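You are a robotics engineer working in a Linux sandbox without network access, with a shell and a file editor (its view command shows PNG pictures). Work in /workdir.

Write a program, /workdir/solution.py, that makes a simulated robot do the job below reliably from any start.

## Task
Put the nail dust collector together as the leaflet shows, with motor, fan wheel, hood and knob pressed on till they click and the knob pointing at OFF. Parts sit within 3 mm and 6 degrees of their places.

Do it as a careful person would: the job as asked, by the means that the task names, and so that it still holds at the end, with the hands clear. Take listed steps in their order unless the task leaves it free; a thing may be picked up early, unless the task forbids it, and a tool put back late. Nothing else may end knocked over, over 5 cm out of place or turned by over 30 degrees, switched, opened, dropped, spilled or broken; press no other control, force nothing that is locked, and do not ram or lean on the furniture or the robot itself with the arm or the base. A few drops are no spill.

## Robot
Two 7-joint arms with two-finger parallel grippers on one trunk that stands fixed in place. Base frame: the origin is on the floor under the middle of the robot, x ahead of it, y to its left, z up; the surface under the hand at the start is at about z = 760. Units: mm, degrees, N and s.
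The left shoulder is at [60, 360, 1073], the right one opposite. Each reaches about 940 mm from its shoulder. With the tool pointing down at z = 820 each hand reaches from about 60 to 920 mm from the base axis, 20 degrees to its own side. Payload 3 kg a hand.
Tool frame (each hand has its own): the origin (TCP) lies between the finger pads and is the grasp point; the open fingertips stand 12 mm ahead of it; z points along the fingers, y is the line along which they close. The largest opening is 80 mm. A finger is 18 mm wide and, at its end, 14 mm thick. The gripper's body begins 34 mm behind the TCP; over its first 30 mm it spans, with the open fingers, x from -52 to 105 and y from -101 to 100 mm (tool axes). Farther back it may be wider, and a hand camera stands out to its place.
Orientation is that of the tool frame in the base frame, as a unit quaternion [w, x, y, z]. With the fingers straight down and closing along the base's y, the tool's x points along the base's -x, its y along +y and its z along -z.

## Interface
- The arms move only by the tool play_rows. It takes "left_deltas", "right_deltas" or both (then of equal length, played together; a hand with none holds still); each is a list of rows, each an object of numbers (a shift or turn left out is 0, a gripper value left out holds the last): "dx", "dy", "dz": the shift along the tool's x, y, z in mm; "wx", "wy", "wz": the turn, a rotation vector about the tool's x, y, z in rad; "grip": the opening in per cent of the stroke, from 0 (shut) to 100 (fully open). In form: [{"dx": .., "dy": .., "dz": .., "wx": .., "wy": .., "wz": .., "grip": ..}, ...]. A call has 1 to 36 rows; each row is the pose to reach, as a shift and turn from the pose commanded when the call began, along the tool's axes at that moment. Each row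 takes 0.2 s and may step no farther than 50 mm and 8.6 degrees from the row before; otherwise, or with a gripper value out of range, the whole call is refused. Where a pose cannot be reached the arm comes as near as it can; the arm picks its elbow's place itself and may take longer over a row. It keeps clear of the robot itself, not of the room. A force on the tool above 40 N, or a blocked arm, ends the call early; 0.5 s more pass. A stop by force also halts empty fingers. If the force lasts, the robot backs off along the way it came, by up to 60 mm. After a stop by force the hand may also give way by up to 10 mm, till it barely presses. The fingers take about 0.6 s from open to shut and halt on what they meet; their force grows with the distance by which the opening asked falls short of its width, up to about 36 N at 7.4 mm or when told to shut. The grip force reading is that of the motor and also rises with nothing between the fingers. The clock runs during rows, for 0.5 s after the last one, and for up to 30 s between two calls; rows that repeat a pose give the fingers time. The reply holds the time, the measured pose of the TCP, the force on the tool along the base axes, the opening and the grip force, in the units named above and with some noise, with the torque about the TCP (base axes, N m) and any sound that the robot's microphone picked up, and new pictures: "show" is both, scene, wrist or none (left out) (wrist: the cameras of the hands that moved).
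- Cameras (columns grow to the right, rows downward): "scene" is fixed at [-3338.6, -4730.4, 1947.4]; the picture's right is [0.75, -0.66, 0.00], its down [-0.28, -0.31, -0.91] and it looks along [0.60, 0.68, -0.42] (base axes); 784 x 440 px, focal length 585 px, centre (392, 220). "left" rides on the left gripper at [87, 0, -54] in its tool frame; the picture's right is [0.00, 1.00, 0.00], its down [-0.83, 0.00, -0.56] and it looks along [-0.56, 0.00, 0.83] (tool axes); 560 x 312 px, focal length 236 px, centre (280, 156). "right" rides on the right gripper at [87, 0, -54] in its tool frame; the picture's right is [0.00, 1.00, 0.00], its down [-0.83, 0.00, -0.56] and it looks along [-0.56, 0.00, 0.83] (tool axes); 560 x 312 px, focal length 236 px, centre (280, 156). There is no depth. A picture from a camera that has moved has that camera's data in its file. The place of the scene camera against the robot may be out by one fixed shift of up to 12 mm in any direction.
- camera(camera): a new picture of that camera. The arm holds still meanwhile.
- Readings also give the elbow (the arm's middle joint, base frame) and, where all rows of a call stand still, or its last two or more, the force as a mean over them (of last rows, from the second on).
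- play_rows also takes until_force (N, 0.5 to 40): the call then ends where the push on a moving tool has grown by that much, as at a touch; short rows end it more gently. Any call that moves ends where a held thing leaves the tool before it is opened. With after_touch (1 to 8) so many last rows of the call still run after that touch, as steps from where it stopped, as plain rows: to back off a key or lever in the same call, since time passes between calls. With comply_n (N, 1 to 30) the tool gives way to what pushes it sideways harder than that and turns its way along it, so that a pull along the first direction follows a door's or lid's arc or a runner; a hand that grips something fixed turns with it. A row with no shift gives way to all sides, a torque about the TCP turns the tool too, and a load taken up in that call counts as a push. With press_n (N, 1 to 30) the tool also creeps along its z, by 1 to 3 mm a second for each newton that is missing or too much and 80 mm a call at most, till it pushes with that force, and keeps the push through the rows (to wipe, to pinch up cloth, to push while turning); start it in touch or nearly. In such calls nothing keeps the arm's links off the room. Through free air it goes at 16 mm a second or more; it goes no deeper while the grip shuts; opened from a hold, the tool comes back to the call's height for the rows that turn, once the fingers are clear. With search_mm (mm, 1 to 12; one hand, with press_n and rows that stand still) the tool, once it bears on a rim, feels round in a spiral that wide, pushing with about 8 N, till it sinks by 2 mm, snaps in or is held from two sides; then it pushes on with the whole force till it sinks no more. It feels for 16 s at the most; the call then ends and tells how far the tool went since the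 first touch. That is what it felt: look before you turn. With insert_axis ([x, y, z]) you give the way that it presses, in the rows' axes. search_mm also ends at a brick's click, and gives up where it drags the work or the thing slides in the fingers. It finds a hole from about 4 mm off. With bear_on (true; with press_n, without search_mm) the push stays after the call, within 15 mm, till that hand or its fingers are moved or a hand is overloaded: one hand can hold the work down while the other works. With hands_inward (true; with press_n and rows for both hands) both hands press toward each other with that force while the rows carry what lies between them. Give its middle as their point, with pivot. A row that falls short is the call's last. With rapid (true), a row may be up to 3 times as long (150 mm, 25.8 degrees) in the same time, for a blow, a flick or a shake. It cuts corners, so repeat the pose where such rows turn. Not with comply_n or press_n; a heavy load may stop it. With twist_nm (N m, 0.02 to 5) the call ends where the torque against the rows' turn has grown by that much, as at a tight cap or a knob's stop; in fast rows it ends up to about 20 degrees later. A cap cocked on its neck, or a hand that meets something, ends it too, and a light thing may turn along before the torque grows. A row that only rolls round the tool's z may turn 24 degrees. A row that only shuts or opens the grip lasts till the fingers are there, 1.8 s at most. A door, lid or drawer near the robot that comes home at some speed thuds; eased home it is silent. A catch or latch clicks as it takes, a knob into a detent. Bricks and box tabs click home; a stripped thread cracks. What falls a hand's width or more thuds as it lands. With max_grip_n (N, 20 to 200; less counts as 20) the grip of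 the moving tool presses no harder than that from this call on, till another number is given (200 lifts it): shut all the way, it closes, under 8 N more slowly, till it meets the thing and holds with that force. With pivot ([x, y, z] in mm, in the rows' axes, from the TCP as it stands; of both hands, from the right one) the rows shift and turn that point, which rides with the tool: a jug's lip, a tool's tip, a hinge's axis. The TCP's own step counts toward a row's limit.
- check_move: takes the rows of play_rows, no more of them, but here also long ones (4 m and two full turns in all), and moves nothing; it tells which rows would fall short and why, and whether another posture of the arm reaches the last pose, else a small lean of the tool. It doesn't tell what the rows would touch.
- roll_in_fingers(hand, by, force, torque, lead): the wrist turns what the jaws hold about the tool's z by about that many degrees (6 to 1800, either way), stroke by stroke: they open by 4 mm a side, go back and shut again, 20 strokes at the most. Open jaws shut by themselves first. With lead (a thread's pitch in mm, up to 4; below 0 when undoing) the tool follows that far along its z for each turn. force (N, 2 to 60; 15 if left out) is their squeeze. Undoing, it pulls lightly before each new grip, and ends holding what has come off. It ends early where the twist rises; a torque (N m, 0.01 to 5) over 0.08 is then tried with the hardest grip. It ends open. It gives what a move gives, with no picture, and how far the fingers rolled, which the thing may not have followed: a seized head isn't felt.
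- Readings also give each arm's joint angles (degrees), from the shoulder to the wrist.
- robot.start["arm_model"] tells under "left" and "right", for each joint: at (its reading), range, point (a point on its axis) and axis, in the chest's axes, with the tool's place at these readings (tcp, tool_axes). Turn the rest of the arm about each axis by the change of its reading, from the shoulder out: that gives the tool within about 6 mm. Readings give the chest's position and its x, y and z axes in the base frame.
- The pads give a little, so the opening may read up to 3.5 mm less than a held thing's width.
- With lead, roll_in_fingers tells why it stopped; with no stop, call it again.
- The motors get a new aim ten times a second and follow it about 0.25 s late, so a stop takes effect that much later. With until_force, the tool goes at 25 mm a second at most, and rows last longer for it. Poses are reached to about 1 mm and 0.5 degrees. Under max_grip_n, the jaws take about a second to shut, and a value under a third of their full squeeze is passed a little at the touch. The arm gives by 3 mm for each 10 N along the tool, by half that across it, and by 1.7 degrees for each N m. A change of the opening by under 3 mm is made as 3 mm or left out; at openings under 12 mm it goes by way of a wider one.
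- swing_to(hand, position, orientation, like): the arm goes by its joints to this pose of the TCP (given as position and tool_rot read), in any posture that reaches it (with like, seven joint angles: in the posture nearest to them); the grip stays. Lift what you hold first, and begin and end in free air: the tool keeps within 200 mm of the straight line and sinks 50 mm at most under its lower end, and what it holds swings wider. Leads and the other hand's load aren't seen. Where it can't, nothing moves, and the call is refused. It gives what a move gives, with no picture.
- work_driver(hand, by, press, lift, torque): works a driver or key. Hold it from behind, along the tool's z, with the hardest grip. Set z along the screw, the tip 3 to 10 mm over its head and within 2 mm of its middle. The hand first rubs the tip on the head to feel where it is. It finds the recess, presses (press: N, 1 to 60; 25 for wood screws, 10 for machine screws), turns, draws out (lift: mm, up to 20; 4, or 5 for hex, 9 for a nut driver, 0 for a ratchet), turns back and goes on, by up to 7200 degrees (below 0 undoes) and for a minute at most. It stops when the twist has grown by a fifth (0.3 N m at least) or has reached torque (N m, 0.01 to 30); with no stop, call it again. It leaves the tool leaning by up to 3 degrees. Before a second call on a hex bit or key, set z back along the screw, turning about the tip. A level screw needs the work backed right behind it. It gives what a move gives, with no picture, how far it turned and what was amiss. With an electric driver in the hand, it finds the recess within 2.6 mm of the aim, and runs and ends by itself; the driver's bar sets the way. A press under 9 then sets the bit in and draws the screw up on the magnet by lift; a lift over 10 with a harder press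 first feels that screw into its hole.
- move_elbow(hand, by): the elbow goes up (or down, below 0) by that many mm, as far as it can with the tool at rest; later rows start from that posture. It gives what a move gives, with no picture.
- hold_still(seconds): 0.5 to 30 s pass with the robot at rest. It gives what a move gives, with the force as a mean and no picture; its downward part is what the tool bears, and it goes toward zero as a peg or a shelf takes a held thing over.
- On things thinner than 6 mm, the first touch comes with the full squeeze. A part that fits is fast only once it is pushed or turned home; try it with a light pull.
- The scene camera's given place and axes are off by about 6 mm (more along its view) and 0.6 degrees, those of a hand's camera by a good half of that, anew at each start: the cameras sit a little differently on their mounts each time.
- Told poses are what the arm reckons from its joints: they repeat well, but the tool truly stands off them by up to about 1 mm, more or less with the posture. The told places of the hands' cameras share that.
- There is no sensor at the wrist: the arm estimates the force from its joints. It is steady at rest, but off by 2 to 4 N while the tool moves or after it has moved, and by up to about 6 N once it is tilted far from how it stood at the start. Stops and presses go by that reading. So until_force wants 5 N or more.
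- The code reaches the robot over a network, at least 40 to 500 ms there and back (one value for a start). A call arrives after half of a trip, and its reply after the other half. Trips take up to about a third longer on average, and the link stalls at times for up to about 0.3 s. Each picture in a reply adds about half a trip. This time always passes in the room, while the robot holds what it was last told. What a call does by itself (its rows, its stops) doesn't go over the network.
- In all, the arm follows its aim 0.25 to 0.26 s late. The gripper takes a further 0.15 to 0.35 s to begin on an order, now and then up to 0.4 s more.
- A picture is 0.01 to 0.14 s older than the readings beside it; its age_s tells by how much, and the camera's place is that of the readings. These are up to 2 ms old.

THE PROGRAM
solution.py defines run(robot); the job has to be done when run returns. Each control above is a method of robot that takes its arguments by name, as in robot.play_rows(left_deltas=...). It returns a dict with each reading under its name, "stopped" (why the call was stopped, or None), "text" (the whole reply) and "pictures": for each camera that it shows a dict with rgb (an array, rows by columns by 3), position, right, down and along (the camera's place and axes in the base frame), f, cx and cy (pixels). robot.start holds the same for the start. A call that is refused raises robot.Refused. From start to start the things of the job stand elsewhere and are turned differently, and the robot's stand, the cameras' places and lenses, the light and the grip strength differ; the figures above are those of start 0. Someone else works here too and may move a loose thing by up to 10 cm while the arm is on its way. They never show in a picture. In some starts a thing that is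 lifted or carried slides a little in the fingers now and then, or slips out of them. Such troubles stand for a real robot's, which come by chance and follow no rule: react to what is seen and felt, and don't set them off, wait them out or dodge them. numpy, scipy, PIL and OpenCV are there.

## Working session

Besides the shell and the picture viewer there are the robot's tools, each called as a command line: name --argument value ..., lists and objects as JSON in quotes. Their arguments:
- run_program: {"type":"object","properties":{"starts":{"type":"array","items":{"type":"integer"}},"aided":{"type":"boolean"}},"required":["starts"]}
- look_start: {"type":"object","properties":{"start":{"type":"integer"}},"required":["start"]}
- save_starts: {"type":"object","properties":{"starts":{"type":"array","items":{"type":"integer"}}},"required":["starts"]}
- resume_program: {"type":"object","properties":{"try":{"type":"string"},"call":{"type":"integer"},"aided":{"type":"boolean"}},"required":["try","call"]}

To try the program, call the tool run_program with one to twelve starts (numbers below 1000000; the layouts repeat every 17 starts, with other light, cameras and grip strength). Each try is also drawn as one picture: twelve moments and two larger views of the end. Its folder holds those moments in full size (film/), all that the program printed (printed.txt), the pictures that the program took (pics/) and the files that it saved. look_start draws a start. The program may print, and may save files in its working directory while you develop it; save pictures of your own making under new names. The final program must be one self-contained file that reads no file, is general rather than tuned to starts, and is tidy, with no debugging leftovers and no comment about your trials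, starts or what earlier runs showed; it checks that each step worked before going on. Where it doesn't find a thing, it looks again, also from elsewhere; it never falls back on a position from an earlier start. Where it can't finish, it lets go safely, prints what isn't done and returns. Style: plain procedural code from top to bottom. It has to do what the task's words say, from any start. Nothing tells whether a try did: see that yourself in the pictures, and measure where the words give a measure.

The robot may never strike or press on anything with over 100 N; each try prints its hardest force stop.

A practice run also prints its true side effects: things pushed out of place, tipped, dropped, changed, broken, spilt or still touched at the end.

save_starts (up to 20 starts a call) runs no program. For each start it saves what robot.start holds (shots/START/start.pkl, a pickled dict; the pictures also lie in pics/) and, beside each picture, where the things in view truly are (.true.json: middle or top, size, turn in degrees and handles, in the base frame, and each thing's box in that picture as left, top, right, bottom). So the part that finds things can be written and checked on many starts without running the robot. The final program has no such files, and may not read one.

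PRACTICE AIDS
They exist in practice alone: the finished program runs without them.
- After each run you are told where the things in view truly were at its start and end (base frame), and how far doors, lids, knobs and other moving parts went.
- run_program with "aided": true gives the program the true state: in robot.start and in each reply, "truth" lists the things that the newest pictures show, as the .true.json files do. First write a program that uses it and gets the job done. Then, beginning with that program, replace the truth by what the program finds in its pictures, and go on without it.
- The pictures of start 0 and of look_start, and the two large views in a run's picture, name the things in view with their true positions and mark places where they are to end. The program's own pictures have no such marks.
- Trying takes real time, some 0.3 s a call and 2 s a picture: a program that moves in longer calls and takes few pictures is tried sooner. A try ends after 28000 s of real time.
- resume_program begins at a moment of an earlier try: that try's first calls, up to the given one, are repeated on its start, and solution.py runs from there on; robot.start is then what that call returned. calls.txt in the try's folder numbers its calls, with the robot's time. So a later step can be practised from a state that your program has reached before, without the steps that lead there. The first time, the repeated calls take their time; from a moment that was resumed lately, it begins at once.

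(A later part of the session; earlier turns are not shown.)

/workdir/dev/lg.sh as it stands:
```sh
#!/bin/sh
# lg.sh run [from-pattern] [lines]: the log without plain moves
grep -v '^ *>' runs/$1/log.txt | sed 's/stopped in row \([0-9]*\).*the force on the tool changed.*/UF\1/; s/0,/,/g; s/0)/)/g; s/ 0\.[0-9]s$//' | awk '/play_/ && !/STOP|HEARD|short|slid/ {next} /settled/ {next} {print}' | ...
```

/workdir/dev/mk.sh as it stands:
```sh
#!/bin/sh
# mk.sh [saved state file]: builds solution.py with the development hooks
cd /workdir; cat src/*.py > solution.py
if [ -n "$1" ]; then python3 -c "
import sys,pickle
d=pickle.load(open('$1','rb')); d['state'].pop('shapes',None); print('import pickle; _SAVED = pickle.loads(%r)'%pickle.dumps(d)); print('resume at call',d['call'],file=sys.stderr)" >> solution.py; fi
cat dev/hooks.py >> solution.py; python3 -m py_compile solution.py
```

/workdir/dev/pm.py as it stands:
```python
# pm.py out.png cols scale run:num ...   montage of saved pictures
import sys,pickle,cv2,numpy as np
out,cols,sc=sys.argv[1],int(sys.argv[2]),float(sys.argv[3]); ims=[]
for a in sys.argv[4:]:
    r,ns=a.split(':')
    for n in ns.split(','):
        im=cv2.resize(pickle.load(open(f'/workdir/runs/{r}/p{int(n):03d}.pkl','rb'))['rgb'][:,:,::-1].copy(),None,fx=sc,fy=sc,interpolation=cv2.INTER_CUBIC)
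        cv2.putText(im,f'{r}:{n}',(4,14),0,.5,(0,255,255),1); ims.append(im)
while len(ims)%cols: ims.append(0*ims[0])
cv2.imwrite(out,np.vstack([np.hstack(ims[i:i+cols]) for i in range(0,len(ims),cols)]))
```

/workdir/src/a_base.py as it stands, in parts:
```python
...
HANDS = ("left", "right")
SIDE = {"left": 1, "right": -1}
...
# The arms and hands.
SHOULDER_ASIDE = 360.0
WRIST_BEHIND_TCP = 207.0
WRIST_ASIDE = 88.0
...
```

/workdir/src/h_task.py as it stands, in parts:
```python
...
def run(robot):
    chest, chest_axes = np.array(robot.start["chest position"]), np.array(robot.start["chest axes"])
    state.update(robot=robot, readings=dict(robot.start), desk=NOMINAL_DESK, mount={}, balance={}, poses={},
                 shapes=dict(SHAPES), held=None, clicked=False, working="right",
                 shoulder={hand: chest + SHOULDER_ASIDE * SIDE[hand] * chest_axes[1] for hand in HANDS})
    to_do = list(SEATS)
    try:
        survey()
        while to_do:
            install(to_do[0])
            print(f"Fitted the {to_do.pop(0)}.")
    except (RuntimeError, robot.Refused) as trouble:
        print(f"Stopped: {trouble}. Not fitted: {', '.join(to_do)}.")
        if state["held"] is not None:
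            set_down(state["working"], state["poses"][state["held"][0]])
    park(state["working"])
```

View /workdir/out/m.png

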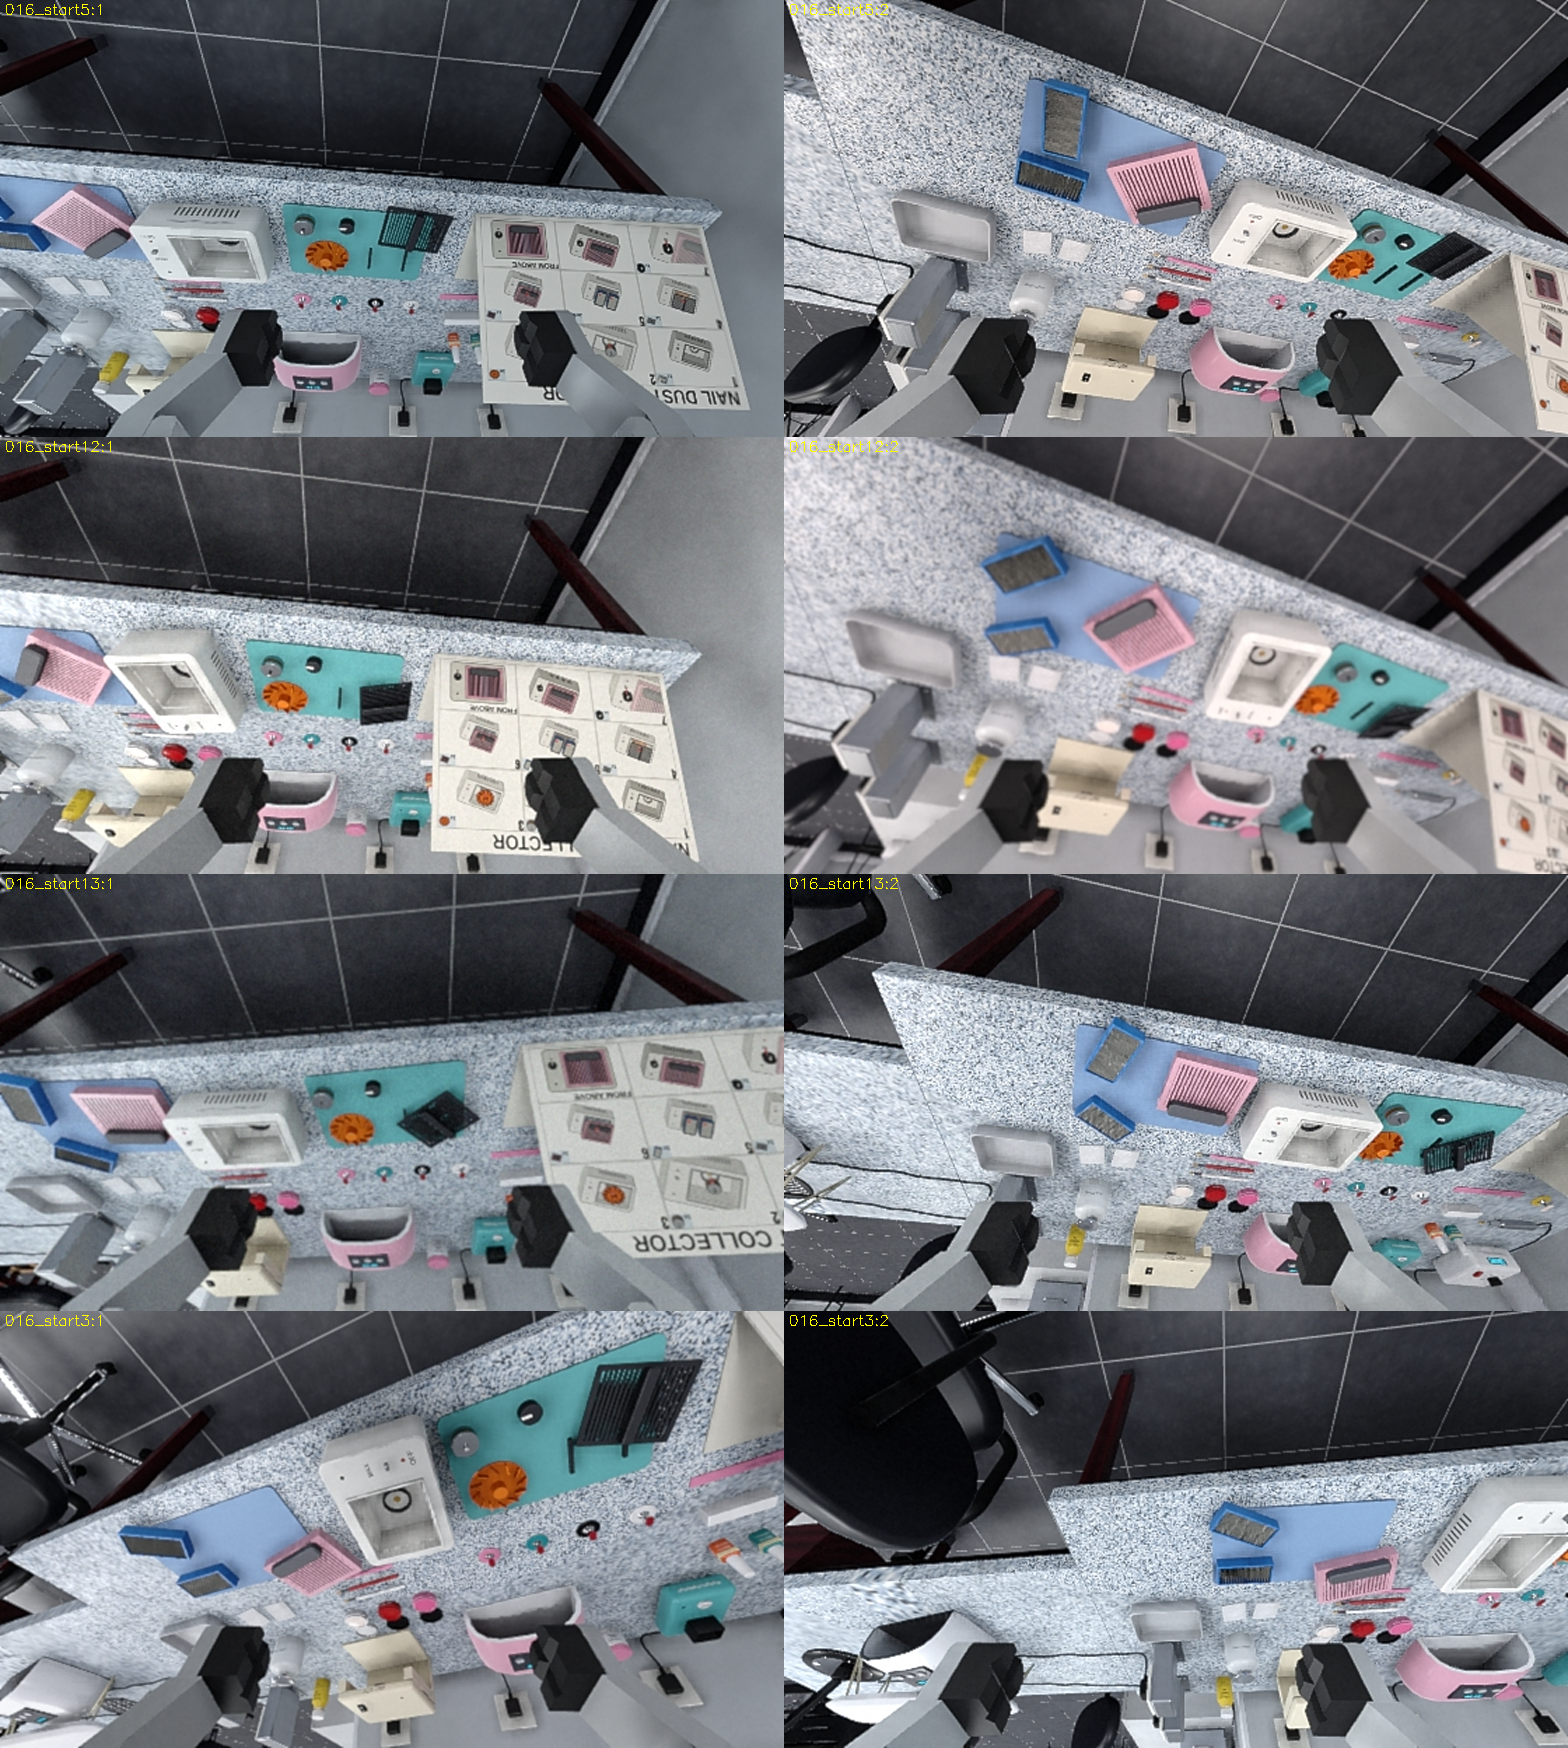

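```bash
cd /workdir && python3 - <<'EOF'
import re
p='src/h_task.py'; s=open(p).read()
s=s.replace('''shoulder={hand: chest + SHOULDER_ASIDE * SIDE[hand] * chest_axes[1] for hand in HANDS})''','''shoulder={hand: chest + robot.start["arm_model"][hand]["point"][0] @ chest_axes for hand in HANDS})''')
open(p,'w').write(s)
p='src/a_base.py'; s=open(p).read()
s=s.replace('SHOULDER_ASIDE = 360.0\n','')
open(p,'w').write(s)
EOF
dev/mk.sh
```

```text
(no output)
```

run_program --starts '[1,2,3,4,5,7,8,10,11,12,13,16]' --aided true

```text
start 1: the program ran to its end; ended at 542 s after 278 calls; force stops 0; side effects: none; picture: runs/017_start1/film.png
truly, at the start (base frame, mm): dust collector housing middle [603.0, 246.0, 800.0], turned -64.0 degrees; fan guard middle [554.0, 616.0, 780.0], turned -71.0 degrees; filter cassette middle [696.0, -115.0, 779.0], turned 27.0 degrees; filter cassette middle [771.0, -109.0, 779.0], turned 16.0 degrees; fan motor middle [567.0, 394.0, 785.0], turned -127.0 degrees; fan wheel middle [646.0, 444.0, 778.0], turned -76.0 degrees; grille hood middle [742.0, 37.0, 785.0], turned 17.0 degrees; speed knob middle [577.0, 519.0, 776.0], turned -167.0 degrees; teal parts board middle [589.0, 510.0, 768.0], turned -76.0 degrees; blue parts board middle [705.0, -36.0, 765.0], turned -74.0 degrees; cotton pad middle [910.0, -6.0, 765.0], its own corners [[873.0, 13.0, 765.0], [886.0, -34.0, 765.0], [947.0, -27.0, 765.0], [933.0, 22.0, 765.0]], 100% lying open; cotton pad middle [927.0, -74.0, 765.0], its own corners [[887.0, -60.0, 765.0], [909.0, -105.0, 765.0], [966.0, -87.0, 765.0], [945.0, -42.0, 765.0]], 100% lying open
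truly, at the end (base frame, mm): dust collector housing middle [602.0, 247.0, 800.0], turned -65.0 degrees; filter cassette middle [607.0, 235.0, 830.0], turned -65.0 degrees; grille hood middle [593.0, 266.0, 845.0], turned -64.0 degrees; speed knob middle [620.0, 173.0, 836.0], turned -65.0 degrees; teal parts board middle [589.0, 510.0, 768.0], turned -76.0 degrees
truly, parts that move: acetone pump slides from 0 (shut) to 8 (open) mm: -0 at the start, -0 to -0 on the way, -0 at the end
Fitted the motor.
Fitted the wheel.
Fitted the guard.
Fitted the filter 1.
Fitted the filter 2.
Fitted the hood.
Fitted the knob.
calls [278, 76] cpu 66

start 2: the program ran to its end; ended at 504 s after 237 calls; force stops 0; side effects: none; picture: runs/017_start2/film.png
truly, at the start (base frame, mm): dust collector housing middle [622.0, -164.0, 802.0], turned 161.0 degrees; fan guard middle [727.0, 197.0, 785.0], turned -11.0 degrees; filter cassette middle [477.0, -398.0, 781.0], turned -148.0 degrees; filter cassette middle [627.0, -491.0, 781.0], turned 1.0 degrees; fan motor middle [609.0, -14.0, 784.0], turned 12.0 degrees; fan wheel middle [720.0, 32.0, 781.0], turned -23.0 degrees; grille hood middle [640.0, -339.0, 788.0], turned -24.0 degrees; speed knob middle [617.0, 171.0, 779.0], turned 7.0 degrees; blue parts board middle [553.0, -395.0, 767.0], turned -103.0 degrees; teal parts board middle [672.0, 131.0, 771.0], turned -100.0 degrees; practice nail middle [839.0, -32.0, 776.0], turned -106.0 degrees; practice nail middle [859.0, 51.0, 776.0], turned -100.0 degrees
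truly, at the end (base frame, mm): dust collector housing middle [622.0, -164.0, 802.0], turned 161.0 degrees; fan guard middle [643.0, -171.0, 826.0], turned -20.0 degrees; filter cassette middle [676.0, -183.0, 832.0], turned 161.0 degrees; filter cassette middle [611.0, -160.0, 832.0], turned -20.0 degrees; fan wheel middle [643.0, -171.0, 805.0], turned -29.0 degrees; grille hood middle [643.0, -171.0, 848.0], turned 160.0 degrees; speed knob middle [557.0, -124.0, 839.0], turned 160.0 degrees; blue parts board middle [553.0, -395.0, 767.0], turned -103.0 degrees
truly, parts that move: acetone pump slides from 0 (shut) to 8 (open) mm: -0 at the start, -0 to -0 on the way, -0 at the end; pink curing lamp thirty second button slides from 0 (shut) to 3 (open) mm: -0 at the start, -0 to -0 on the way, -0 at the end; pink curing lamp sixty second button slides from 0 (shut) to 3 (open) mm: -0 at the start, -0 to -0 on the way, -0 at the end
Fitted the motor.
Fitted the wheel.
Fitted the guard.
Fitted the filter 1.
Fitted the filter 2.
Fitted the hood.
Fitted the knob.
calls [237, 60] cpu 63

start 3: the program ran to its end; ended at 642 s after 313 calls; force stops 0; side effects: none; picture: runs/017_start3/film.png
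truly, at the start (base frame, mm): dust collector housing middle [665.0, 269.0, 806.0], turned -169.0 degrees; fan guard middle [580.0, 587.0, 787.0], turned 85.0 degrees; filter cassette middle [714.0, -141.0, 785.0], turned -16.0 degrees; filter cassette middle [822.0, -109.0, 785.0], turned 13.0 degrees; fan motor middle [597.0, 374.0, 791.0], turned 29.0 degrees; fan wheel middle [684.0, 427.0, 784.0], turned -75.0 degrees; grille hood middle [811.0, 103.0, 790.0], turned -63.0 degrees; speed knob middle [570.0, 457.0, 782.0], turned 15.0 degrees; teal parts board middle [625.0, 492.0, 774.0], turned -75.0 degrees; practice nail middle [823.0, 508.0, 779.0], turned -71.0 degrees; practice nail middle [801.0, 590.0, 779.0], turned -72.0 degrees; practice nail middle [844.0, 426.0, 779.0], turned -77.0 degrees
truly, at the end (base frame, mm): dust collector housing middle [665.0, 269.0, 806.0], turned -169.0 degrees; fan guard middle [687.0, 274.0, 829.0], turned 11.0 degrees; filter cassette middle [721.0, 279.0, 836.0], turned 11.0 degrees; filter cassette middle [653.0, 267.0, 836.0], turned 10.0 degrees; grille hood middle [686.0, 273.0, 851.0], turned -170.0 degrees; speed knob middle [589.0, 271.0, 842.0], turned -170.0 degrees; teal parts board middle [625.0, 492.0, 774.0], turned -75.0 degrees
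truly, parts that move: acetone pump slides from 0 (shut) to 8 (open) mm: -0 at the start, -0 to -0 on the way, -0 at the end
Fitted the motor.
Fitted the wheel.
Fitted the guard.
Fitted the filter 1.
Fitted the filter 2.
Fitted the hood.
Fitted the knob.
calls [313, 86] cpu 69

start 4: the program ran to its end; ended at 544 s after 239 calls; force stops 0; side effects: none; picture: runs/017_start4/film.png
truly, at the start (base frame, mm): dust collector housing middle [690.0, 256.0, 790.0], turned -76.0 degrees; fan guard middle [619.0, 563.0, 773.0], turned -76.0 degrees; filter cassette middle [692.0, -117.0, 769.0], turned -68.0 degrees; filter cassette middle [849.0, -98.0, 769.0], turned 119.0 degrees; fan motor middle [569.0, 416.0, 775.0], turned -152.0 degrees; fan wheel middle [679.0, 446.0, 769.0], turned 27.0 degrees; grille hood middle [704.0, 22.0, 776.0], turned 38.0 degrees; speed knob middle [540.0, 507.0, 766.0], turned -145.0 degrees; blue parts board middle [756.0, -35.0, 755.0], turned -80.0 degrees; teal parts board middle [607.0, 496.0, 759.0], turned -76.0 degrees; practice nail middle [825.0, 427.0, 763.0], turned -78.0 degrees; practice nail middle [804.0, 510.0, 763.0], turned -72.0 degrees
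truly, at the end (base frame, mm): dust collector housing middle [689.0, 256.0, 790.0], turned -76.0 degrees; filter cassette middle [692.0, 244.0, 820.0], turned 103.0 degrees; grille hood middle [684.0, 277.0, 836.0], turned -76.0 degrees; speed knob middle [692.0, 180.0, 827.0], turned -76.0 degrees
truly, parts that move: acetone pump slides from 0 (shut) to 8 (open) mm: -0 at the start, -0 to -0 on the way, -0 at the end; pink curing lamp ten second button slides from 0 (shut) to 3 (open) mm: -0 at the start, -0 to -0 on the way, -0 at the end
Fitted the motor.
Fitted the wheel.
Fitted the guard.
Fitted the filter 1.
Fitted the filter 2.
Fitted the hood.
Fitted the knob.
calls [239, 62] cpu 62

start 5: the program ran to its end; ended at 637 s after 271 calls; force stops 0; side effects: none; picture: runs/017_start5/film.png
truly, at the start (base frame, mm): dust collector housing middle [756.0, -81.0, 790.0], turned -102.0 degrees; fan guard middle [799.0, 287.0, 765.0], turned 70.0 degrees; filter cassette middle [605.0, -428.0, 769.0], turned -99.0 degrees; filter cassette middle [702.0, -454.0, 769.0], turned -16.0 degrees; fan motor middle [747.0, 95.0, 775.0], turned -104.0 degrees; fan wheel middle [844.0, 108.0, 768.0], turned 127.0 degrees; grille hood middle [695.0, -287.0, 775.0], turned 113.0 degrees; speed knob middle [763.0, 168.0, 766.0], turned -14.0 degrees; teal parts board middle [828.0, 172.0, 758.0], turned -104.0 degrees; blue parts board middle [685.0, -358.0, 755.0], turned -106.0 degrees
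truly, at the end (base frame, mm): dust collector housing middle [757.0, -80.0, 790.0], turned -102.0 degrees; fan guard middle [763.0, -59.0, 821.0], turned 78.0 degrees; filter cassette middle [605.0, -428.0, 769.0], turned -99.0 degrees; filter cassette middle [702.0, -454.0, 769.0], turned -16.0 degrees; grille hood middle [695.0, -287.0, 775.0], turned 113.0 degrees; speed knob middle [763.0, 168.0, 766.0], turned -14.0 degrees
truly, parts that move: drill bit turns from 0 (shut) to 360 (open) degrees: 0 at the start, 0 to 0 on the way, 0 at the end; acetone pump slides from 0 (shut) to 8 (open) mm: -0 at the start, -0 to -0 on the way, -0 at the end
Fitted the motor.
Fitted the wheel.
Stopped: the guard can't be made out. Not fitted: guard, filter 1, filter 2, hood, knob.
calls [271, 103] cpu 78

start 7: the program ran to its end; ended at 555 s after 230 calls; force stops 0; side effects: none; picture: runs/017_start7/film.png
truly, at the start (base frame, mm): dust collector housing middle [664.0, 124.0, 802.0], turned 170.0 degrees; fan guard middle [776.0, 423.0, 779.0], turned 89.0 degrees; filter cassette middle [587.0, -213.0, 781.0], turned -155.0 degrees; filter cassette middle [733.0, -213.0, 781.0], turned -141.0 degrees; fan motor middle [624.0, 251.0, 787.0], turned 169.0 degrees; fan wheel middle [722.0, 296.0, 781.0], turned -91.0 degrees; grille hood middle [658.0, -61.0, 788.0], turned 150.0 degrees; speed knob middle [645.0, 366.0, 778.0], turned -84.0 degrees; blue parts board middle [657.0, -134.0, 767.0], turned -91.0 degrees; teal parts board middle [683.0, 374.0, 771.0], turned -91.0 degrees; practice nail middle [864.0, 242.0, 775.0], turned -94.0 degrees; practice nail middle [867.0, 326.0, 775.0], turned -88.0 degrees; cotton pad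 middle [843.0, -216.0, 768.0], its own corners [[812.0, -187.0, 767.0], [812.0, -237.0, 767.0], [873.0, -245.0, 767.0], [873.0, -195.0, 767.0]], 100% lying open
truly, at the end (base frame, mm): dust collector housing middle [664.0, 124.0, 802.0], turned 170.0 degrees; fan guard middle [776.0, 423.0, 779.0], turned 89.0 degrees; filter cassette middle [587.0, -213.0, 781.0], turned -155.0 degrees; filter cassette middle [733.0, -213.0, 781.0], turned -141.0 degrees; fan motor middle [701.0, 90.0, 787.0], turned -107.0 degrees; fan wheel middle [722.0, 296.0, 781.0], turned -91.0 degrees; grille hood middle [658.0, -61.0, 788.0], turned 150.0 degrees; speed knob middle [645.0, 366.0, 778.0], turned -84.0 degrees
truly, parts that move: pink curing lamp ten second button slides from 0 (shut) to 3 (open) mm: -0 at the start, -0 to -0 on the way, -0 at the end; pink curing lamp thirty second button slides from 0 (shut) to 3 (open) mm: -0 at the start, -0 to -0 on the way, -0 at the end; pink curing lamp sixty second button slides from 0 (shut) to 3 (open) mm: -0 at the start, -0 to -0 on the way, -0 at the end; acetone pump slides from 0 (shut) to 8 (open) mm: -0 at the start, -0 to -0 on the way, -0 at the end; polish dryer switch turns from -12 (shut) to 12 (open) degrees: -12 at the start, -12 to -12 on the way, -12 at the end
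Stopped: the motor can't be made out. Not fitted: motor, wheel, guard, filter 1, filter 2, hood, knob.
calls [230, 101] cpu 71

start 8: the program ran to its end; ended at 52 s after 21 calls; force stops 0; side effects: none; picture: runs/017_start8/film.png
truly, at the start (base frame, mm): dust collector housing middle [668.0, 162.0, 788.0], turned -86.0 degrees; fan guard middle [720.0, 499.0, 767.0], turned 100.0 degrees; filter cassette middle [654.0, -217.0, 767.0], turned 5.0 degrees; filter cassette middle [759.0, -197.0, 767.0], turned 56.0 degrees; fan motor middle [573.0, 345.0, 773.0], turned -90.0 degrees; fan wheel middle [673.0, 362.0, 767.0], turned -90.0 degrees; grille hood middle [683.0, -60.0, 774.0], turned -1.0 degrees; speed knob middle [571.0, 420.0, 765.0], turned 0.0 degrees; blue parts board middle [689.0, -125.0, 753.0], turned -85.0 degrees; teal parts board middle [633.0, 440.0, 757.0], turned -90.0 degrees; cotton pad middle [909.0, -184.0, 754.0], its own corners [[871.0, -167.0, 753.0], [888.0, -214.0, 753.0], [948.0, -201.0, 753.0], [930.0, -154.0, 753.0]], 100% lying open; practice nail middle [838.0, 339.0, 761.0], turned -84.0 degrees; gel brush middle [824.0, 89.0, 755.0], turned -84.0 degrees; cotton pad middle [899.0, -115.0, 754.0], its own corners [[864.0, -92.0, 753.0], [873.0, -141.0, 753.0], [934.0, -139.0, 753.0], [925.0, -89.0, 753.0]], 100% lying open
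truly, at the end (base frame, mm): dust collector housing middle [668.0, 162.0, 788.0], turned -86.0 degrees; fan guard middle [720.0, 499.0, 767.0], turned 100.0 degrees; filter cassette middle [654.0, -217.0, 767.0], turned 5.0 degrees; filter cassette middle [759.0, -197.0, 767.0], turned 56.0 degrees; fan wheel middle [673.0, 362.0, 767.0], turned -90.0 degrees; grille hood middle [683.0, -60.0, 774.0], turned -1.0 degrees; teal parts board middle [633.0, 440.0, 757.0], turned -90.0 degrees
Stopped: the housing is nowhere to be seen. Not fitted: motor, wheel, guard, filter 1, filter 2, hood, knob.
calls [21, 8] cpu 11

start 10: the program ran to its end; ended at 53 s after 21 calls; force stops 0; side effects: none; picture: runs/017_start10/film.png
truly, at the start (base frame, mm): dust collector housing middle [431.0, 449.0, 790.0], turned -42.0 degrees; fan guard middle [306.0, 801.0, 768.0], turned 122.0 degrees; filter cassette middle [684.0, 184.0, 769.0], turned 40.0 degrees; filter cassette middle [750.0, 239.0, 769.0], turned 40.0 degrees; fan wheel middle [371.0, 654.0, 769.0], turned -47.0 degrees; grille hood middle [594.0, 302.0, 776.0], turned -160.0 degrees; gel brush middle [644.0, 517.0, 757.0], turned -49.0 degrees; gel brush middle [669.0, 540.0, 757.0], turned -45.0 degrees; gel brush middle [693.0, 563.0, 757.0], turned -47.0 degrees; practice nail middle [513.0, 730.0, 763.0], turned -49.0 degrees; teal parts board middle [288.0, 684.0, 759.0], turned -47.0 degrees; blue parts board middle [661.0, 279.0, 755.0], turned -50.0 degrees; pink gel pot middle [677.0, 672.0, 761.0], turned -47.0 degrees; red polish pot middle [732.0, 613.0, 761.0], turned -47.0 degrees
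truly, at the end (base frame, mm): fan guard middle [306.0, 801.0, 768.0], turned 122.0 degrees; filter cassette middle [684.0, 184.0, 769.0], turned 40.0 degrees; filter cassette middle [750.0, 239.0, 769.0], turned 40.0 degrees; fan wheel middle [371.0, 654.0, 769.0], turned -47.0 degrees; teal parts board middle [288.0, 684.0, 759.0], turned -47.0 degrees
truly, parts that move: pink curing lamp thirty second button slides from 0 (shut) to 3 (open) mm: -0 at the start, -0 to -0 on the way, -0 at the end; pink curing lamp sixty second button slides from 0 (shut) to 3 (open) mm: -0 at the start, -0 to -0 on the way, -0 at the end; pink curing lamp ten second button slides from 0 (shut) to 3 (open) mm: -0 at the start, -0 to -0 on the way, -0 at the end
Stopped: the housing is nowhere to be seen. Not fitted: motor, wheel, guard, filter 1, filter 2, hood, knob.
calls [21, 8] cpu 10

start 11: the program ran to its end; ended at 360 s after 175 calls; force stops 0; side effects: none; picture: runs/017_start11/film.png
truly, at the start (base frame, mm): dust collector housing middle [618.0, 27.0, 804.0], turned -92.0 degrees; fan guard middle [634.0, 362.0, 785.0], turned -107.0 degrees; filter cassette middle [573.0, -342.0, 783.0], turned -6.0 degrees; filter cassette middle [659.0, -351.0, 783.0], turned -6.0 degrees; fan motor middle [619.0, 190.0, 789.0], turned -81.0 degrees; fan wheel middle [715.0, 223.0, 782.0], turned -81.0 degrees; grille hood middle [685.0, -203.0, 789.0], turned 30.0 degrees; speed knob middle [628.0, 239.0, 780.0], turned -80.0 degrees; blue parts board middle [625.0, -259.0, 769.0], turned -96.0 degrees; teal parts board middle [664.0, 293.0, 772.0], turned -81.0 degrees; practice nail middle [855.0, 165.0, 777.0], turned -95.0 degrees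; practice nail middle [859.0, 250.0, 777.0], turned -89.0 degrees; cotton pad middle [827.0, -362.0, 769.0], its own corners [[792.0, -338.0, 769.0], [801.0, -387.0, 769.0], [861.0, -386.0, 769.0], [853.0, -336.0, 769.0]], 100% lying open; cotton pad middle [830.0, -293.0, 770.0], its own corners [[800.0, -263.0, 769.0], [799.0, -313.0, 769.0], [859.0, -322.0, 769.0], [860.0, -272.0, 769.0]], 100% lying open; practice nail middle [862.0, 335.0, 777.0], turned -89.0 degrees; instrument tray middle [826.0, -509.0, 781.0], turned -92.0 degrees
truly, at the end (base frame, mm): dust collector housing middle [619.0, 28.0, 804.0], turned -92.0 degrees; fan guard middle [620.0, 49.0, 827.0], turned -92.0 degrees; filter cassette middle [621.0, 84.0, 834.0], turned -92.0 degrees; filter cassette middle [618.0, 15.0, 834.0], turned -91.0 degrees; fan wheel middle [619.0, 49.0, 807.0], turned -78.0 degrees; grille hood middle [685.0, -203.0, 789.0], turned 30.0 degrees
truly, parts that move: acetone pump slides from 0 (shut) to 8 (open) mm: -0 at the start, -0 to -0 on the way, -0 at the end
Fitted the motor.
Fitted the wheel.
Fitted the guard.
Fitted the filter 1.
Fitted the filter 2.
Stopped: no grip gets the hood to its place. Not fitted: hood, knob.
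calls [175, 49] cpu 62

start 12: the program ran to its end; ended at 498 s after 189 calls; force stops 0; side effects: none; picture: runs/017_start12/film.png
truly, at the start (base frame, mm): dust collector housing middle [749.0, -113.0, 800.0], turned -6.0 degrees; fan guard middle [879.0, 222.0, 780.0], turned -11.0 degrees; filter cassette middle [610.0, -480.0, 779.0], turned 27.0 degrees; filter cassette middle [738.0, -505.0, 779.0], turned -162.0 degrees; fan motor middle [742.0, 44.0, 785.0], turned 69.0 degrees; fan wheel middle [832.0, 32.0, 779.0], turned -106.0 degrees; grille hood middle [703.0, -319.0, 786.0], turned -52.0 degrees; speed knob middle [750.0, 116.0, 777.0], turned -16.0 degrees; blue parts board middle [696.0, -394.0, 765.0], turned -104.0 degrees
truly, at the end (base frame, mm): dust collector housing middle [749.0, -113.0, 800.0], turned -6.0 degrees; fan guard middle [731.0, -100.0, 828.0], turned -93.0 degrees; filter cassette middle [610.0, -480.0, 779.0], turned 27.0 degrees; filter cassette middle [738.0, -505.0, 779.0], turned -162.0 degrees; fan wheel middle [727.0, -111.0, 803.0], turned -111.0 degrees; grille hood middle [703.0, -319.0, 786.0], turned -52.0 degrees; speed knob middle [750.0, 116.0, 777.0], turned -16.0 degrees
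truly, parts that move: acetone pump slides from 0 (shut) to 8 (open) mm: -0 at the start, -0 to -0 on the way, -0 at the end; pink curing lamp thirty second button slides from 0 (shut) to 3 (open) mm: -0 at the start, -0 to -0 on the way, -0 at the end; drill bit turns from 0 (shut) to 360 (open) degrees: 0 at the start, 0 to 0 on the way, 0 at the end
Fitted the motor.
Fitted the wheel.
Stopped: the guard can't be made out. Not fitted: guard, filter 1, filter 2, hood, knob.
calls [189, 63] cpu 67

start 13: the program ran to its end; ended at 447 s after 206 calls; force stops 0; side effects: none; picture: runs/017_start13/film.png
truly, at the start (base frame, mm): dust collector housing middle [782.0, -14.0, 800.0], turned -94.0 degrees; fan guard middle [831.0, 336.0, 783.0], turned 127.0 degrees; filter cassette middle [672.0, -357.0, 779.0], turned 64.0 degrees; filter cassette middle [825.0, -370.0, 779.0], turned -42.0 degrees; fan motor middle [739.0, 144.0, 785.0], turned 12.0 degrees; fan wheel middle [835.0, 172.0, 779.0], turned -91.0 degrees; grille hood middle [731.0, -205.0, 786.0], turned 80.0 degrees; speed knob middle [734.0, 231.0, 776.0], turned -1.0 degrees; blue parts board middle [746.0, -279.0, 765.0], turned -96.0 degrees; teal parts board middle [796.0, 251.0, 769.0], turned -91.0 degrees
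truly, at the end (base frame, mm): dust collector housing middle [782.0, -15.0, 800.0], turned -94.0 degrees; fan guard middle [783.0, 7.0, 824.0], turned 86.0 degrees; filter cassette middle [786.0, 42.0, 830.0], turned 86.0 degrees; filter cassette middle [780.0, -26.0, 830.0], turned -94.0 degrees; fan wheel middle [783.0, 7.0, 803.0], turned -95.0 degrees; grille hood middle [731.0, -205.0, 786.0], turned 80.0 degrees; speed knob middle [734.0, 231.0, 776.0], turned -1.0 degrees
Fitted the motor.
Fitted the wheel.
Fitted the guard.
Fitted the filter 1.
Fitted the filter 2.
Stopped: no grip gets the hood to its place. Not fitted: hood, knob.
calls [206, 59] cpu 64

start 16: the program ran to its end; ended at 360 s after 156 calls; force stops 0; side effects: none; picture: runs/017_start16/film.png
truly, at the start (base frame, mm): dust collector housing middle [771.0, 52.0, 801.0], turned 14.0 degrees; fan guard middle [858.0, 368.0, 783.0], turned -102.0 degrees; filter cassette middle [674.0, -308.0, 780.0], turned 109.0 degrees; filter cassette middle [826.0, -323.0, 780.0], turned 179.0 degrees; fan motor middle [739.0, 233.0, 786.0], turned -102.0 degrees; fan wheel middle [841.0, 229.0, 779.0], turned -102.0 degrees; grille hood middle [770.0, -170.0, 786.0], turned -90.0 degrees; speed knob middle [770.0, 345.0, 777.0], turned 162.0 degrees; teal parts board middle [818.0, 313.0, 769.0], turned -102.0 degrees; blue parts board middle [750.0, -236.0, 766.0], turned -90.0 degrees
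truly, at the end (base frame, mm): dust collector housing middle [771.0, 52.0, 801.0], turned 14.0 degrees; fan guard middle [750.0, 47.0, 824.0], turned -166.0 degrees; filter cassette middle [718.0, 39.0, 831.0], turned -166.0 degrees; filter cassette middle [826.0, -323.0, 780.0], turned 179.0 degrees; fan wheel middle [750.0, 47.0, 803.0], turned -103.0 degrees; grille hood middle [770.0, -170.0, 786.0], turned -90.0 degrees
truly, parts that move: acetone pump slides from 0 (shut) to 8 (open) mm: -0 at the start, -0 to -0 on the way, -0 at the end
Fitted the motor.
Fitted the wheel.
Fitted the guard.
Fitted the filter 1.
Stopped: no grip gets the filter 2 to its place. Not fitted: filter 2, hood, knob.
calls [156, 45] cpu 60
```

```bash
cd /workdir && f(){ dev/lg.sh $1 "$2" 300 | grep -v ' pic[0-9]* [lr]' | grep -v 'sight\|let_go\|push None' | cut -c1-160| head -$3; echo; }; f 017_start5 '===== guard' 22; f 017_start7 '===== motor' 16; f 017_start12 '===== guard' 22
```

```text
===== guard after call 96
  < plan_move {cost:4.98, hand:left, grip:[0., 31.3, 17.4, -6., 0., -90.0], tip:[0., -1., -1.2, -5., 0., 0.0], spot:None}
  < measure None [799.4, 287.7, 756.6, -0., 0., 69.8] ERR [0.4, 0.7, -0.9, -0.2]
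  < plan_move {cost:4.42, hand:left, grip:[0., 2.5, 18.1, -12., 0., -90.0], tip:[0., 0., 0., -0., 0., 0.0], spot:None}
    fit (pic32) moved [0.1, 0.1, 0., -0., -0., 0.0] [0.78]
  < pick_up True
      fit (pic33) moved [-1.8, 0.4, -0.4, -0.1, 0., 0.6] [0.28]
    < look_at_held pic33 held [4.8, -2.7, 14.7, 8.3, 13.8, -89.7] ERR [-2.1, -0.5, 11.5, -1.2]
    fit (pic33) moved [0.2, -0.3, 0.1, 0., 0., -0.1] [0.84]
      fit (pic34) moved [-0.1, -0.1, -0., 0., -0., -0.2] [0.38]
    < look_at_held pic34 held [4.8, -2.7, 14.8, 8.3, 13.8, -89.5] ERR [-3., -1.5, 10., -1.8]
    fit (pic34) moved [-0.1, -0.1, -0.1, 0., 0., -0.1] [0.7]
  < line_up [760.9, -59.1, 805.2, 0., -0., 78.5] [760.9, -59.1, 751.6, 0., -0., -101.5] ERR [0.6, 0.8, -0.4, 0.5]
    #113 t=247.6 play_ l n=6 until_force=7 p (762.0, -60.0, 845.9) F (-2.3, -1.8, -0.2) w 0.00 STOP UF6
  < lower_into_seat False
< bring_to_seat False 1.3s
  < plan_move {cost:63.54, hand:right, grip:[0., 1.3, 17.4, -6., 0., -90.0], tip:[0., 1., -1.2, 5., 0., 0.0], spot:None}
    < look_around None 5.2s
    < look_around None 3.7s
    < look_around None 5.0s
    < look_around None 5.6s

===== motor after call 33
  < plan_move {cost:0.0, hand:left, grip:[0., 0., 35., -0., 0., -90.0], tip:[0., 0., 0., -0., 0., 0.0], spot:None}
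  < measure None [624.4, 250.9, 769.9, -0., -0., 0.4] ERR [0.4, -0.1, -0.1, 0.0]
  < plan_move {cost:0.0, hand:left, grip:[0., 0., 35., -0., 0., -90.0], tip:[0., 0., 0., -0., 0., 0.0], spot:None}
    fit (pic18) moved [0.1, -0.5, 0., -0., 0., -0.0] [0.81]
  < pick_up True
    #46 t=129.6 play_ l n=8 p (685.5, 120.6, 896.9) F (0.8, 0.0, 1.9) w 0.00 HEARD thud : thud|stopped in row 7 (left hand): the STOP stopped in row 7 (left han
  < line_up None [685.1, 120.8, 764.4, -0., -0., 170.4] ERR [-0.1, 0.3, 0.4, 0.4]
< bring_to_seat False 2.5s
  < plan_move {cost:1.11, hand:left, grip:[0., 0., 35., -0., 0., -60.0], tip:[0., 0., 0., -0., 0., 0.0], spot:None}
    < look_around None 4.4s
    #100 t=253.8 play_ l n=29 p (603.0, -234.6, 901.4) F (1.4, -0.1, 1.0) w 79.50 left hand out of reach, approached as far as the arm can: row 28 (row 28: the 
    #102 t=258.3 play_ l n=18 p (607.0, -232.9, 904.6) F (0.4, -0.4, 1.4) w 79.50 left hand out of reach, approached as far as the arm can: row 17 (row 17: the 
    < look_around None 4.1s
    < look_around None 3.5s
    < look_around None 3.4s

===== guard after call 99
  < plan_move {cost:inf, hand:left, grip:[-0., -34.9, 19.1, 24., -0., 90.0], tip:[0., 0., 0., -0., 0., 0.0], spot:None}
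  < measure None [878.8, 220.6, 771.9, -10.3, 3.1, 169.2] ERR [0.2, -0.1, -0.8, 0.2]
  < plan_move {cost:21.46, hand:left, grip:[0., 32.5, 18.1, -12., 0., -90.0], tip:[0., 2.9, -4.9, 14., 0., 0.0], spot:None}
  < free_spots <(93, 4, 4)>
  < plan_move {cost:21.46, hand:left, grip:[0., 32.5, 18.1, -12., 0., -90.0], tip:[0., 2.9, -4.9, 14., 0., 0.0], spot:None}
    fit (pic34) moved [-0.1, 0., 0., 0., 0., 0.2] [0.85]
  < pick_up True
      fit (pic35) moved [-0., -0.1, 0., -0., 0., 0.1] [0.22]
    < look_at_held pic35 held [-29.6, 2.5, 32.7, -11.8, 13.3, -88.5] ERR [-0.9, -3.2, -3.1, -1.7]
    fit (pic35) moved [0.4, -1.1, -0., -0., 0., 1.0] [0.41]
    < measure None [727.2, -111.2, 762.5, -0., 0., -5.6] ERR [-0.4, -0.3, 0.5, 0.4] 1.2s
  < line_up None [727.2, -111.2, 762.5, -0., 0., -5.6] ERR [-0.4, -0.3, 0.5, 0.4] 1.3s
    #124 t=313.9 play_ l n=36 until_force=6 p (702.7, -95.0, 861.7) F (0.5, -1.6, -0.5) w 13.30 STOP UF6
  < set_down None
< bring_to_seat False 3.0s
  < plan_move {cost:0.58, hand:right, grip:[0., 0., 16.5, -0., 0., -90.0], tip:[0., 0., 0., -0., 0., 0.0], spot:None}
    < look_around None 1.7s
    < look_around None 1.2s
    < look_around None 1.1s
    < look_around None 1.1s
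```

```bash
cd /workdir && grep -A12 'pic32 left' runs/017_start5/log.txt | cut -c1-200;  grep -A12 'pic33 left' runs/017_start5/log.txt | cut -c1-200; grep -B6 -A1 '#46 ' runs/017_start7/log.txt | cut -c1-420; grep -A8 'pic35 left' runs/017_start12/log.txt | cut -c1-200; python3 dev/pm.py out/m.png 2 1.4 017_start5:32,33,34,35 017_start7:19,20 017_start12:34,35
```

```text
    #103 pic32 left [796.9, 288.2, 797.0, -4.1, -11.4, -20.3] q [3.0, 50.0, 3.0, 88.0, 2.0, 30.0, -17.0]
    fit (pic32) moved [0.1, 0.1, 0.0, -0.0, -0.0, 0.0] [0.78]
    #104 t=233.7 play_ l n=3 p (796.90, 288.10, 796.90) F (-1.50, 2.00, 0.00) w 23.80
    #105 t=235.7 play_ l n=7 until_force=7 p (797.50, 288.30, 775.00) F (-1.00, 1.60, 0.00) w 23.80
    #106 t=237.4 play_ l n=3 p (797.50, 288.30, 775.10) F (-0.70, 1.60, 0.30) w 13.20
    #107 t=238.8 play_ l n=4 p (796.80, 288.90, 796.20) F (-1.30, 0.10, -0.80) w 13.20
  < pick_up True 0.1s
  > line_up left guard
    #108 t=240.5 play_ l n=5 p (785.00, 226.80, 870.70) F (-1.90, 0.80, 1.30) w 12.50
    #109 t=243.8 play_ l n=13 p (759.50, -58.20, 864.50) F (-2.30, 0.20, -0.10) w 12.50
    > look_at_held left
      #110 pic33 left [759.5, -58.2, 864.5, -2.1, -11.9, -11.1] q [33.0, 59.0, -2.0, 60.0, -4.0, 50.0, 23.0]
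      fit (pic33) moved [-1.8, 0.4, -0.4, -0.1, 0.0, 0.6] [0.28]
      #110 pic33 left [759.5, -58.2, 864.5, -2.1, -11.9, -11.1] q [33.0, 59.0, -2.0, 60.0, -4.0, 50.0, 23.0]
      fit (pic33) moved [-1.8, 0.4, -0.4, -0.1, 0.0, 0.6] [0.28]
      fit (pic33) moved [-0.5, 0.1, -3.1, -0.4, -3.2, 0.3] [0.41]
      fit (pic33) moved [0.4, -0.8, -3.3, -0.2, -1.3, 0.4] [0.34]
      fit (pic33) moved [-1.7, -0.5, -0.2, -1.0, 1.7, -1.0] [0.38]
      fit (pic33) moved [-3.6, -0.2, 2.9, 1.9, 1.5, 0.7] [0.43]
      fit (pic33) moved [-5.9, 0.5, 2.1, -1.0, 3.2, -1.6] [0.39]
    < look_at_held pic33 held [4.8, -2.7, 14.7, 8.3, 13.8, -89.7] ERR [-2.1, -0.5, 11.5, -1.2] 0.1s
    fit (pic33) moved [0.2, -0.3, 0.1, 0.0, 0.0, -0.1] [0.84]
    #111 t=245.4 play_ l n=3 p (762.20, -58.20, 862.20) F (-3.70, -0.90, -2.70) w 12.50
    > look_at_held left
      #112 pic34 left [762.2, -58.2, 862.2, 5.4, -15.1, -11.4] q [37.0, 61.0, -7.0, 56.0, -9.0, 53.0, 27.0]
      fit (pic34) moved [-0.1, -0.1, -0.0, 0.0, -0.0, -0.2] [0.38]
    #42 t=123.6 play_ l n=7 until_force=7 p (624.50, 250.90, 805.40) F (2.70, -1.10, 0.80) w 20.00
    #43 t=125.1 play_ l n=3 p (624.60, 250.80, 805.40) F (2.80, -1.20, 0.80) w 5.10
    #44 t=126.5 play_ l n=4 p (624.00, 251.30, 826.70) F (1.20, -0.10, 1.00) w 5.10
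  < pick_up True 0.1s
  > line_up left motor
    #45 t=127.9 play_ l n=4 p (624.00, 251.00, 897.70) F (0.80, -0.10, 0.20) w 5.10
    #46 t=129.6 play_ l n=8 p (685.50, 120.60, 896.90) F (0.80, 0.00, 1.90) w 0.00 HEARD thud : thud|stopped in row 7 (left hand): the STOP stopped in row 7 (left hand): the held thing left the tool; the commanded pose is now the measured one
  < line_up None [685.1, 120.8, 764.4, -0.0, -0.0, 170.4] ERR [-0.1, 0.3, 0.4, 0.4] 0.0s
      #117 pic35 left [730.5, -78.3, 880.3, -12.1, 1.0, -95.5] q [22.0, 59.0, 16.0, 58.0, -3.0, 59.0, -64.0]
      fit (pic35) moved [-0.0, -0.1, 0.0, -0.0, 0.0, 0.1] [0.22]
      fit (pic35) moved [1.1, 1.6, -0.1, -1.1, 1.2, 1.6] [0.42]
      fit (pic35) moved [1.0, 7.6, 2.4, 1.1, -0.4, 0.1] [0.23]
      fit (pic35) moved [0.4, 0.2, -1.3, 2.3, -1.2, 0.2] [0.24]
      fit (pic35) moved [0.7, -1.8, 0.3, -3.0, 2.1, 2.1] [0.36]
      fit (pic35) moved [-1.5, -2.3, -3.0, 1.5, -2.0, -2.2] [0.57]
    < look_at_held pic35 held [-29.6, 2.5, 32.7, -11.8, 13.3, -88.5] ERR [-0.9, -3.2, -3.1, -1.7] 0.1s
    fit (pic35) moved [0.4, -1.1, -0.0, -0.0, 0.0, 1.0] [0.41]
```

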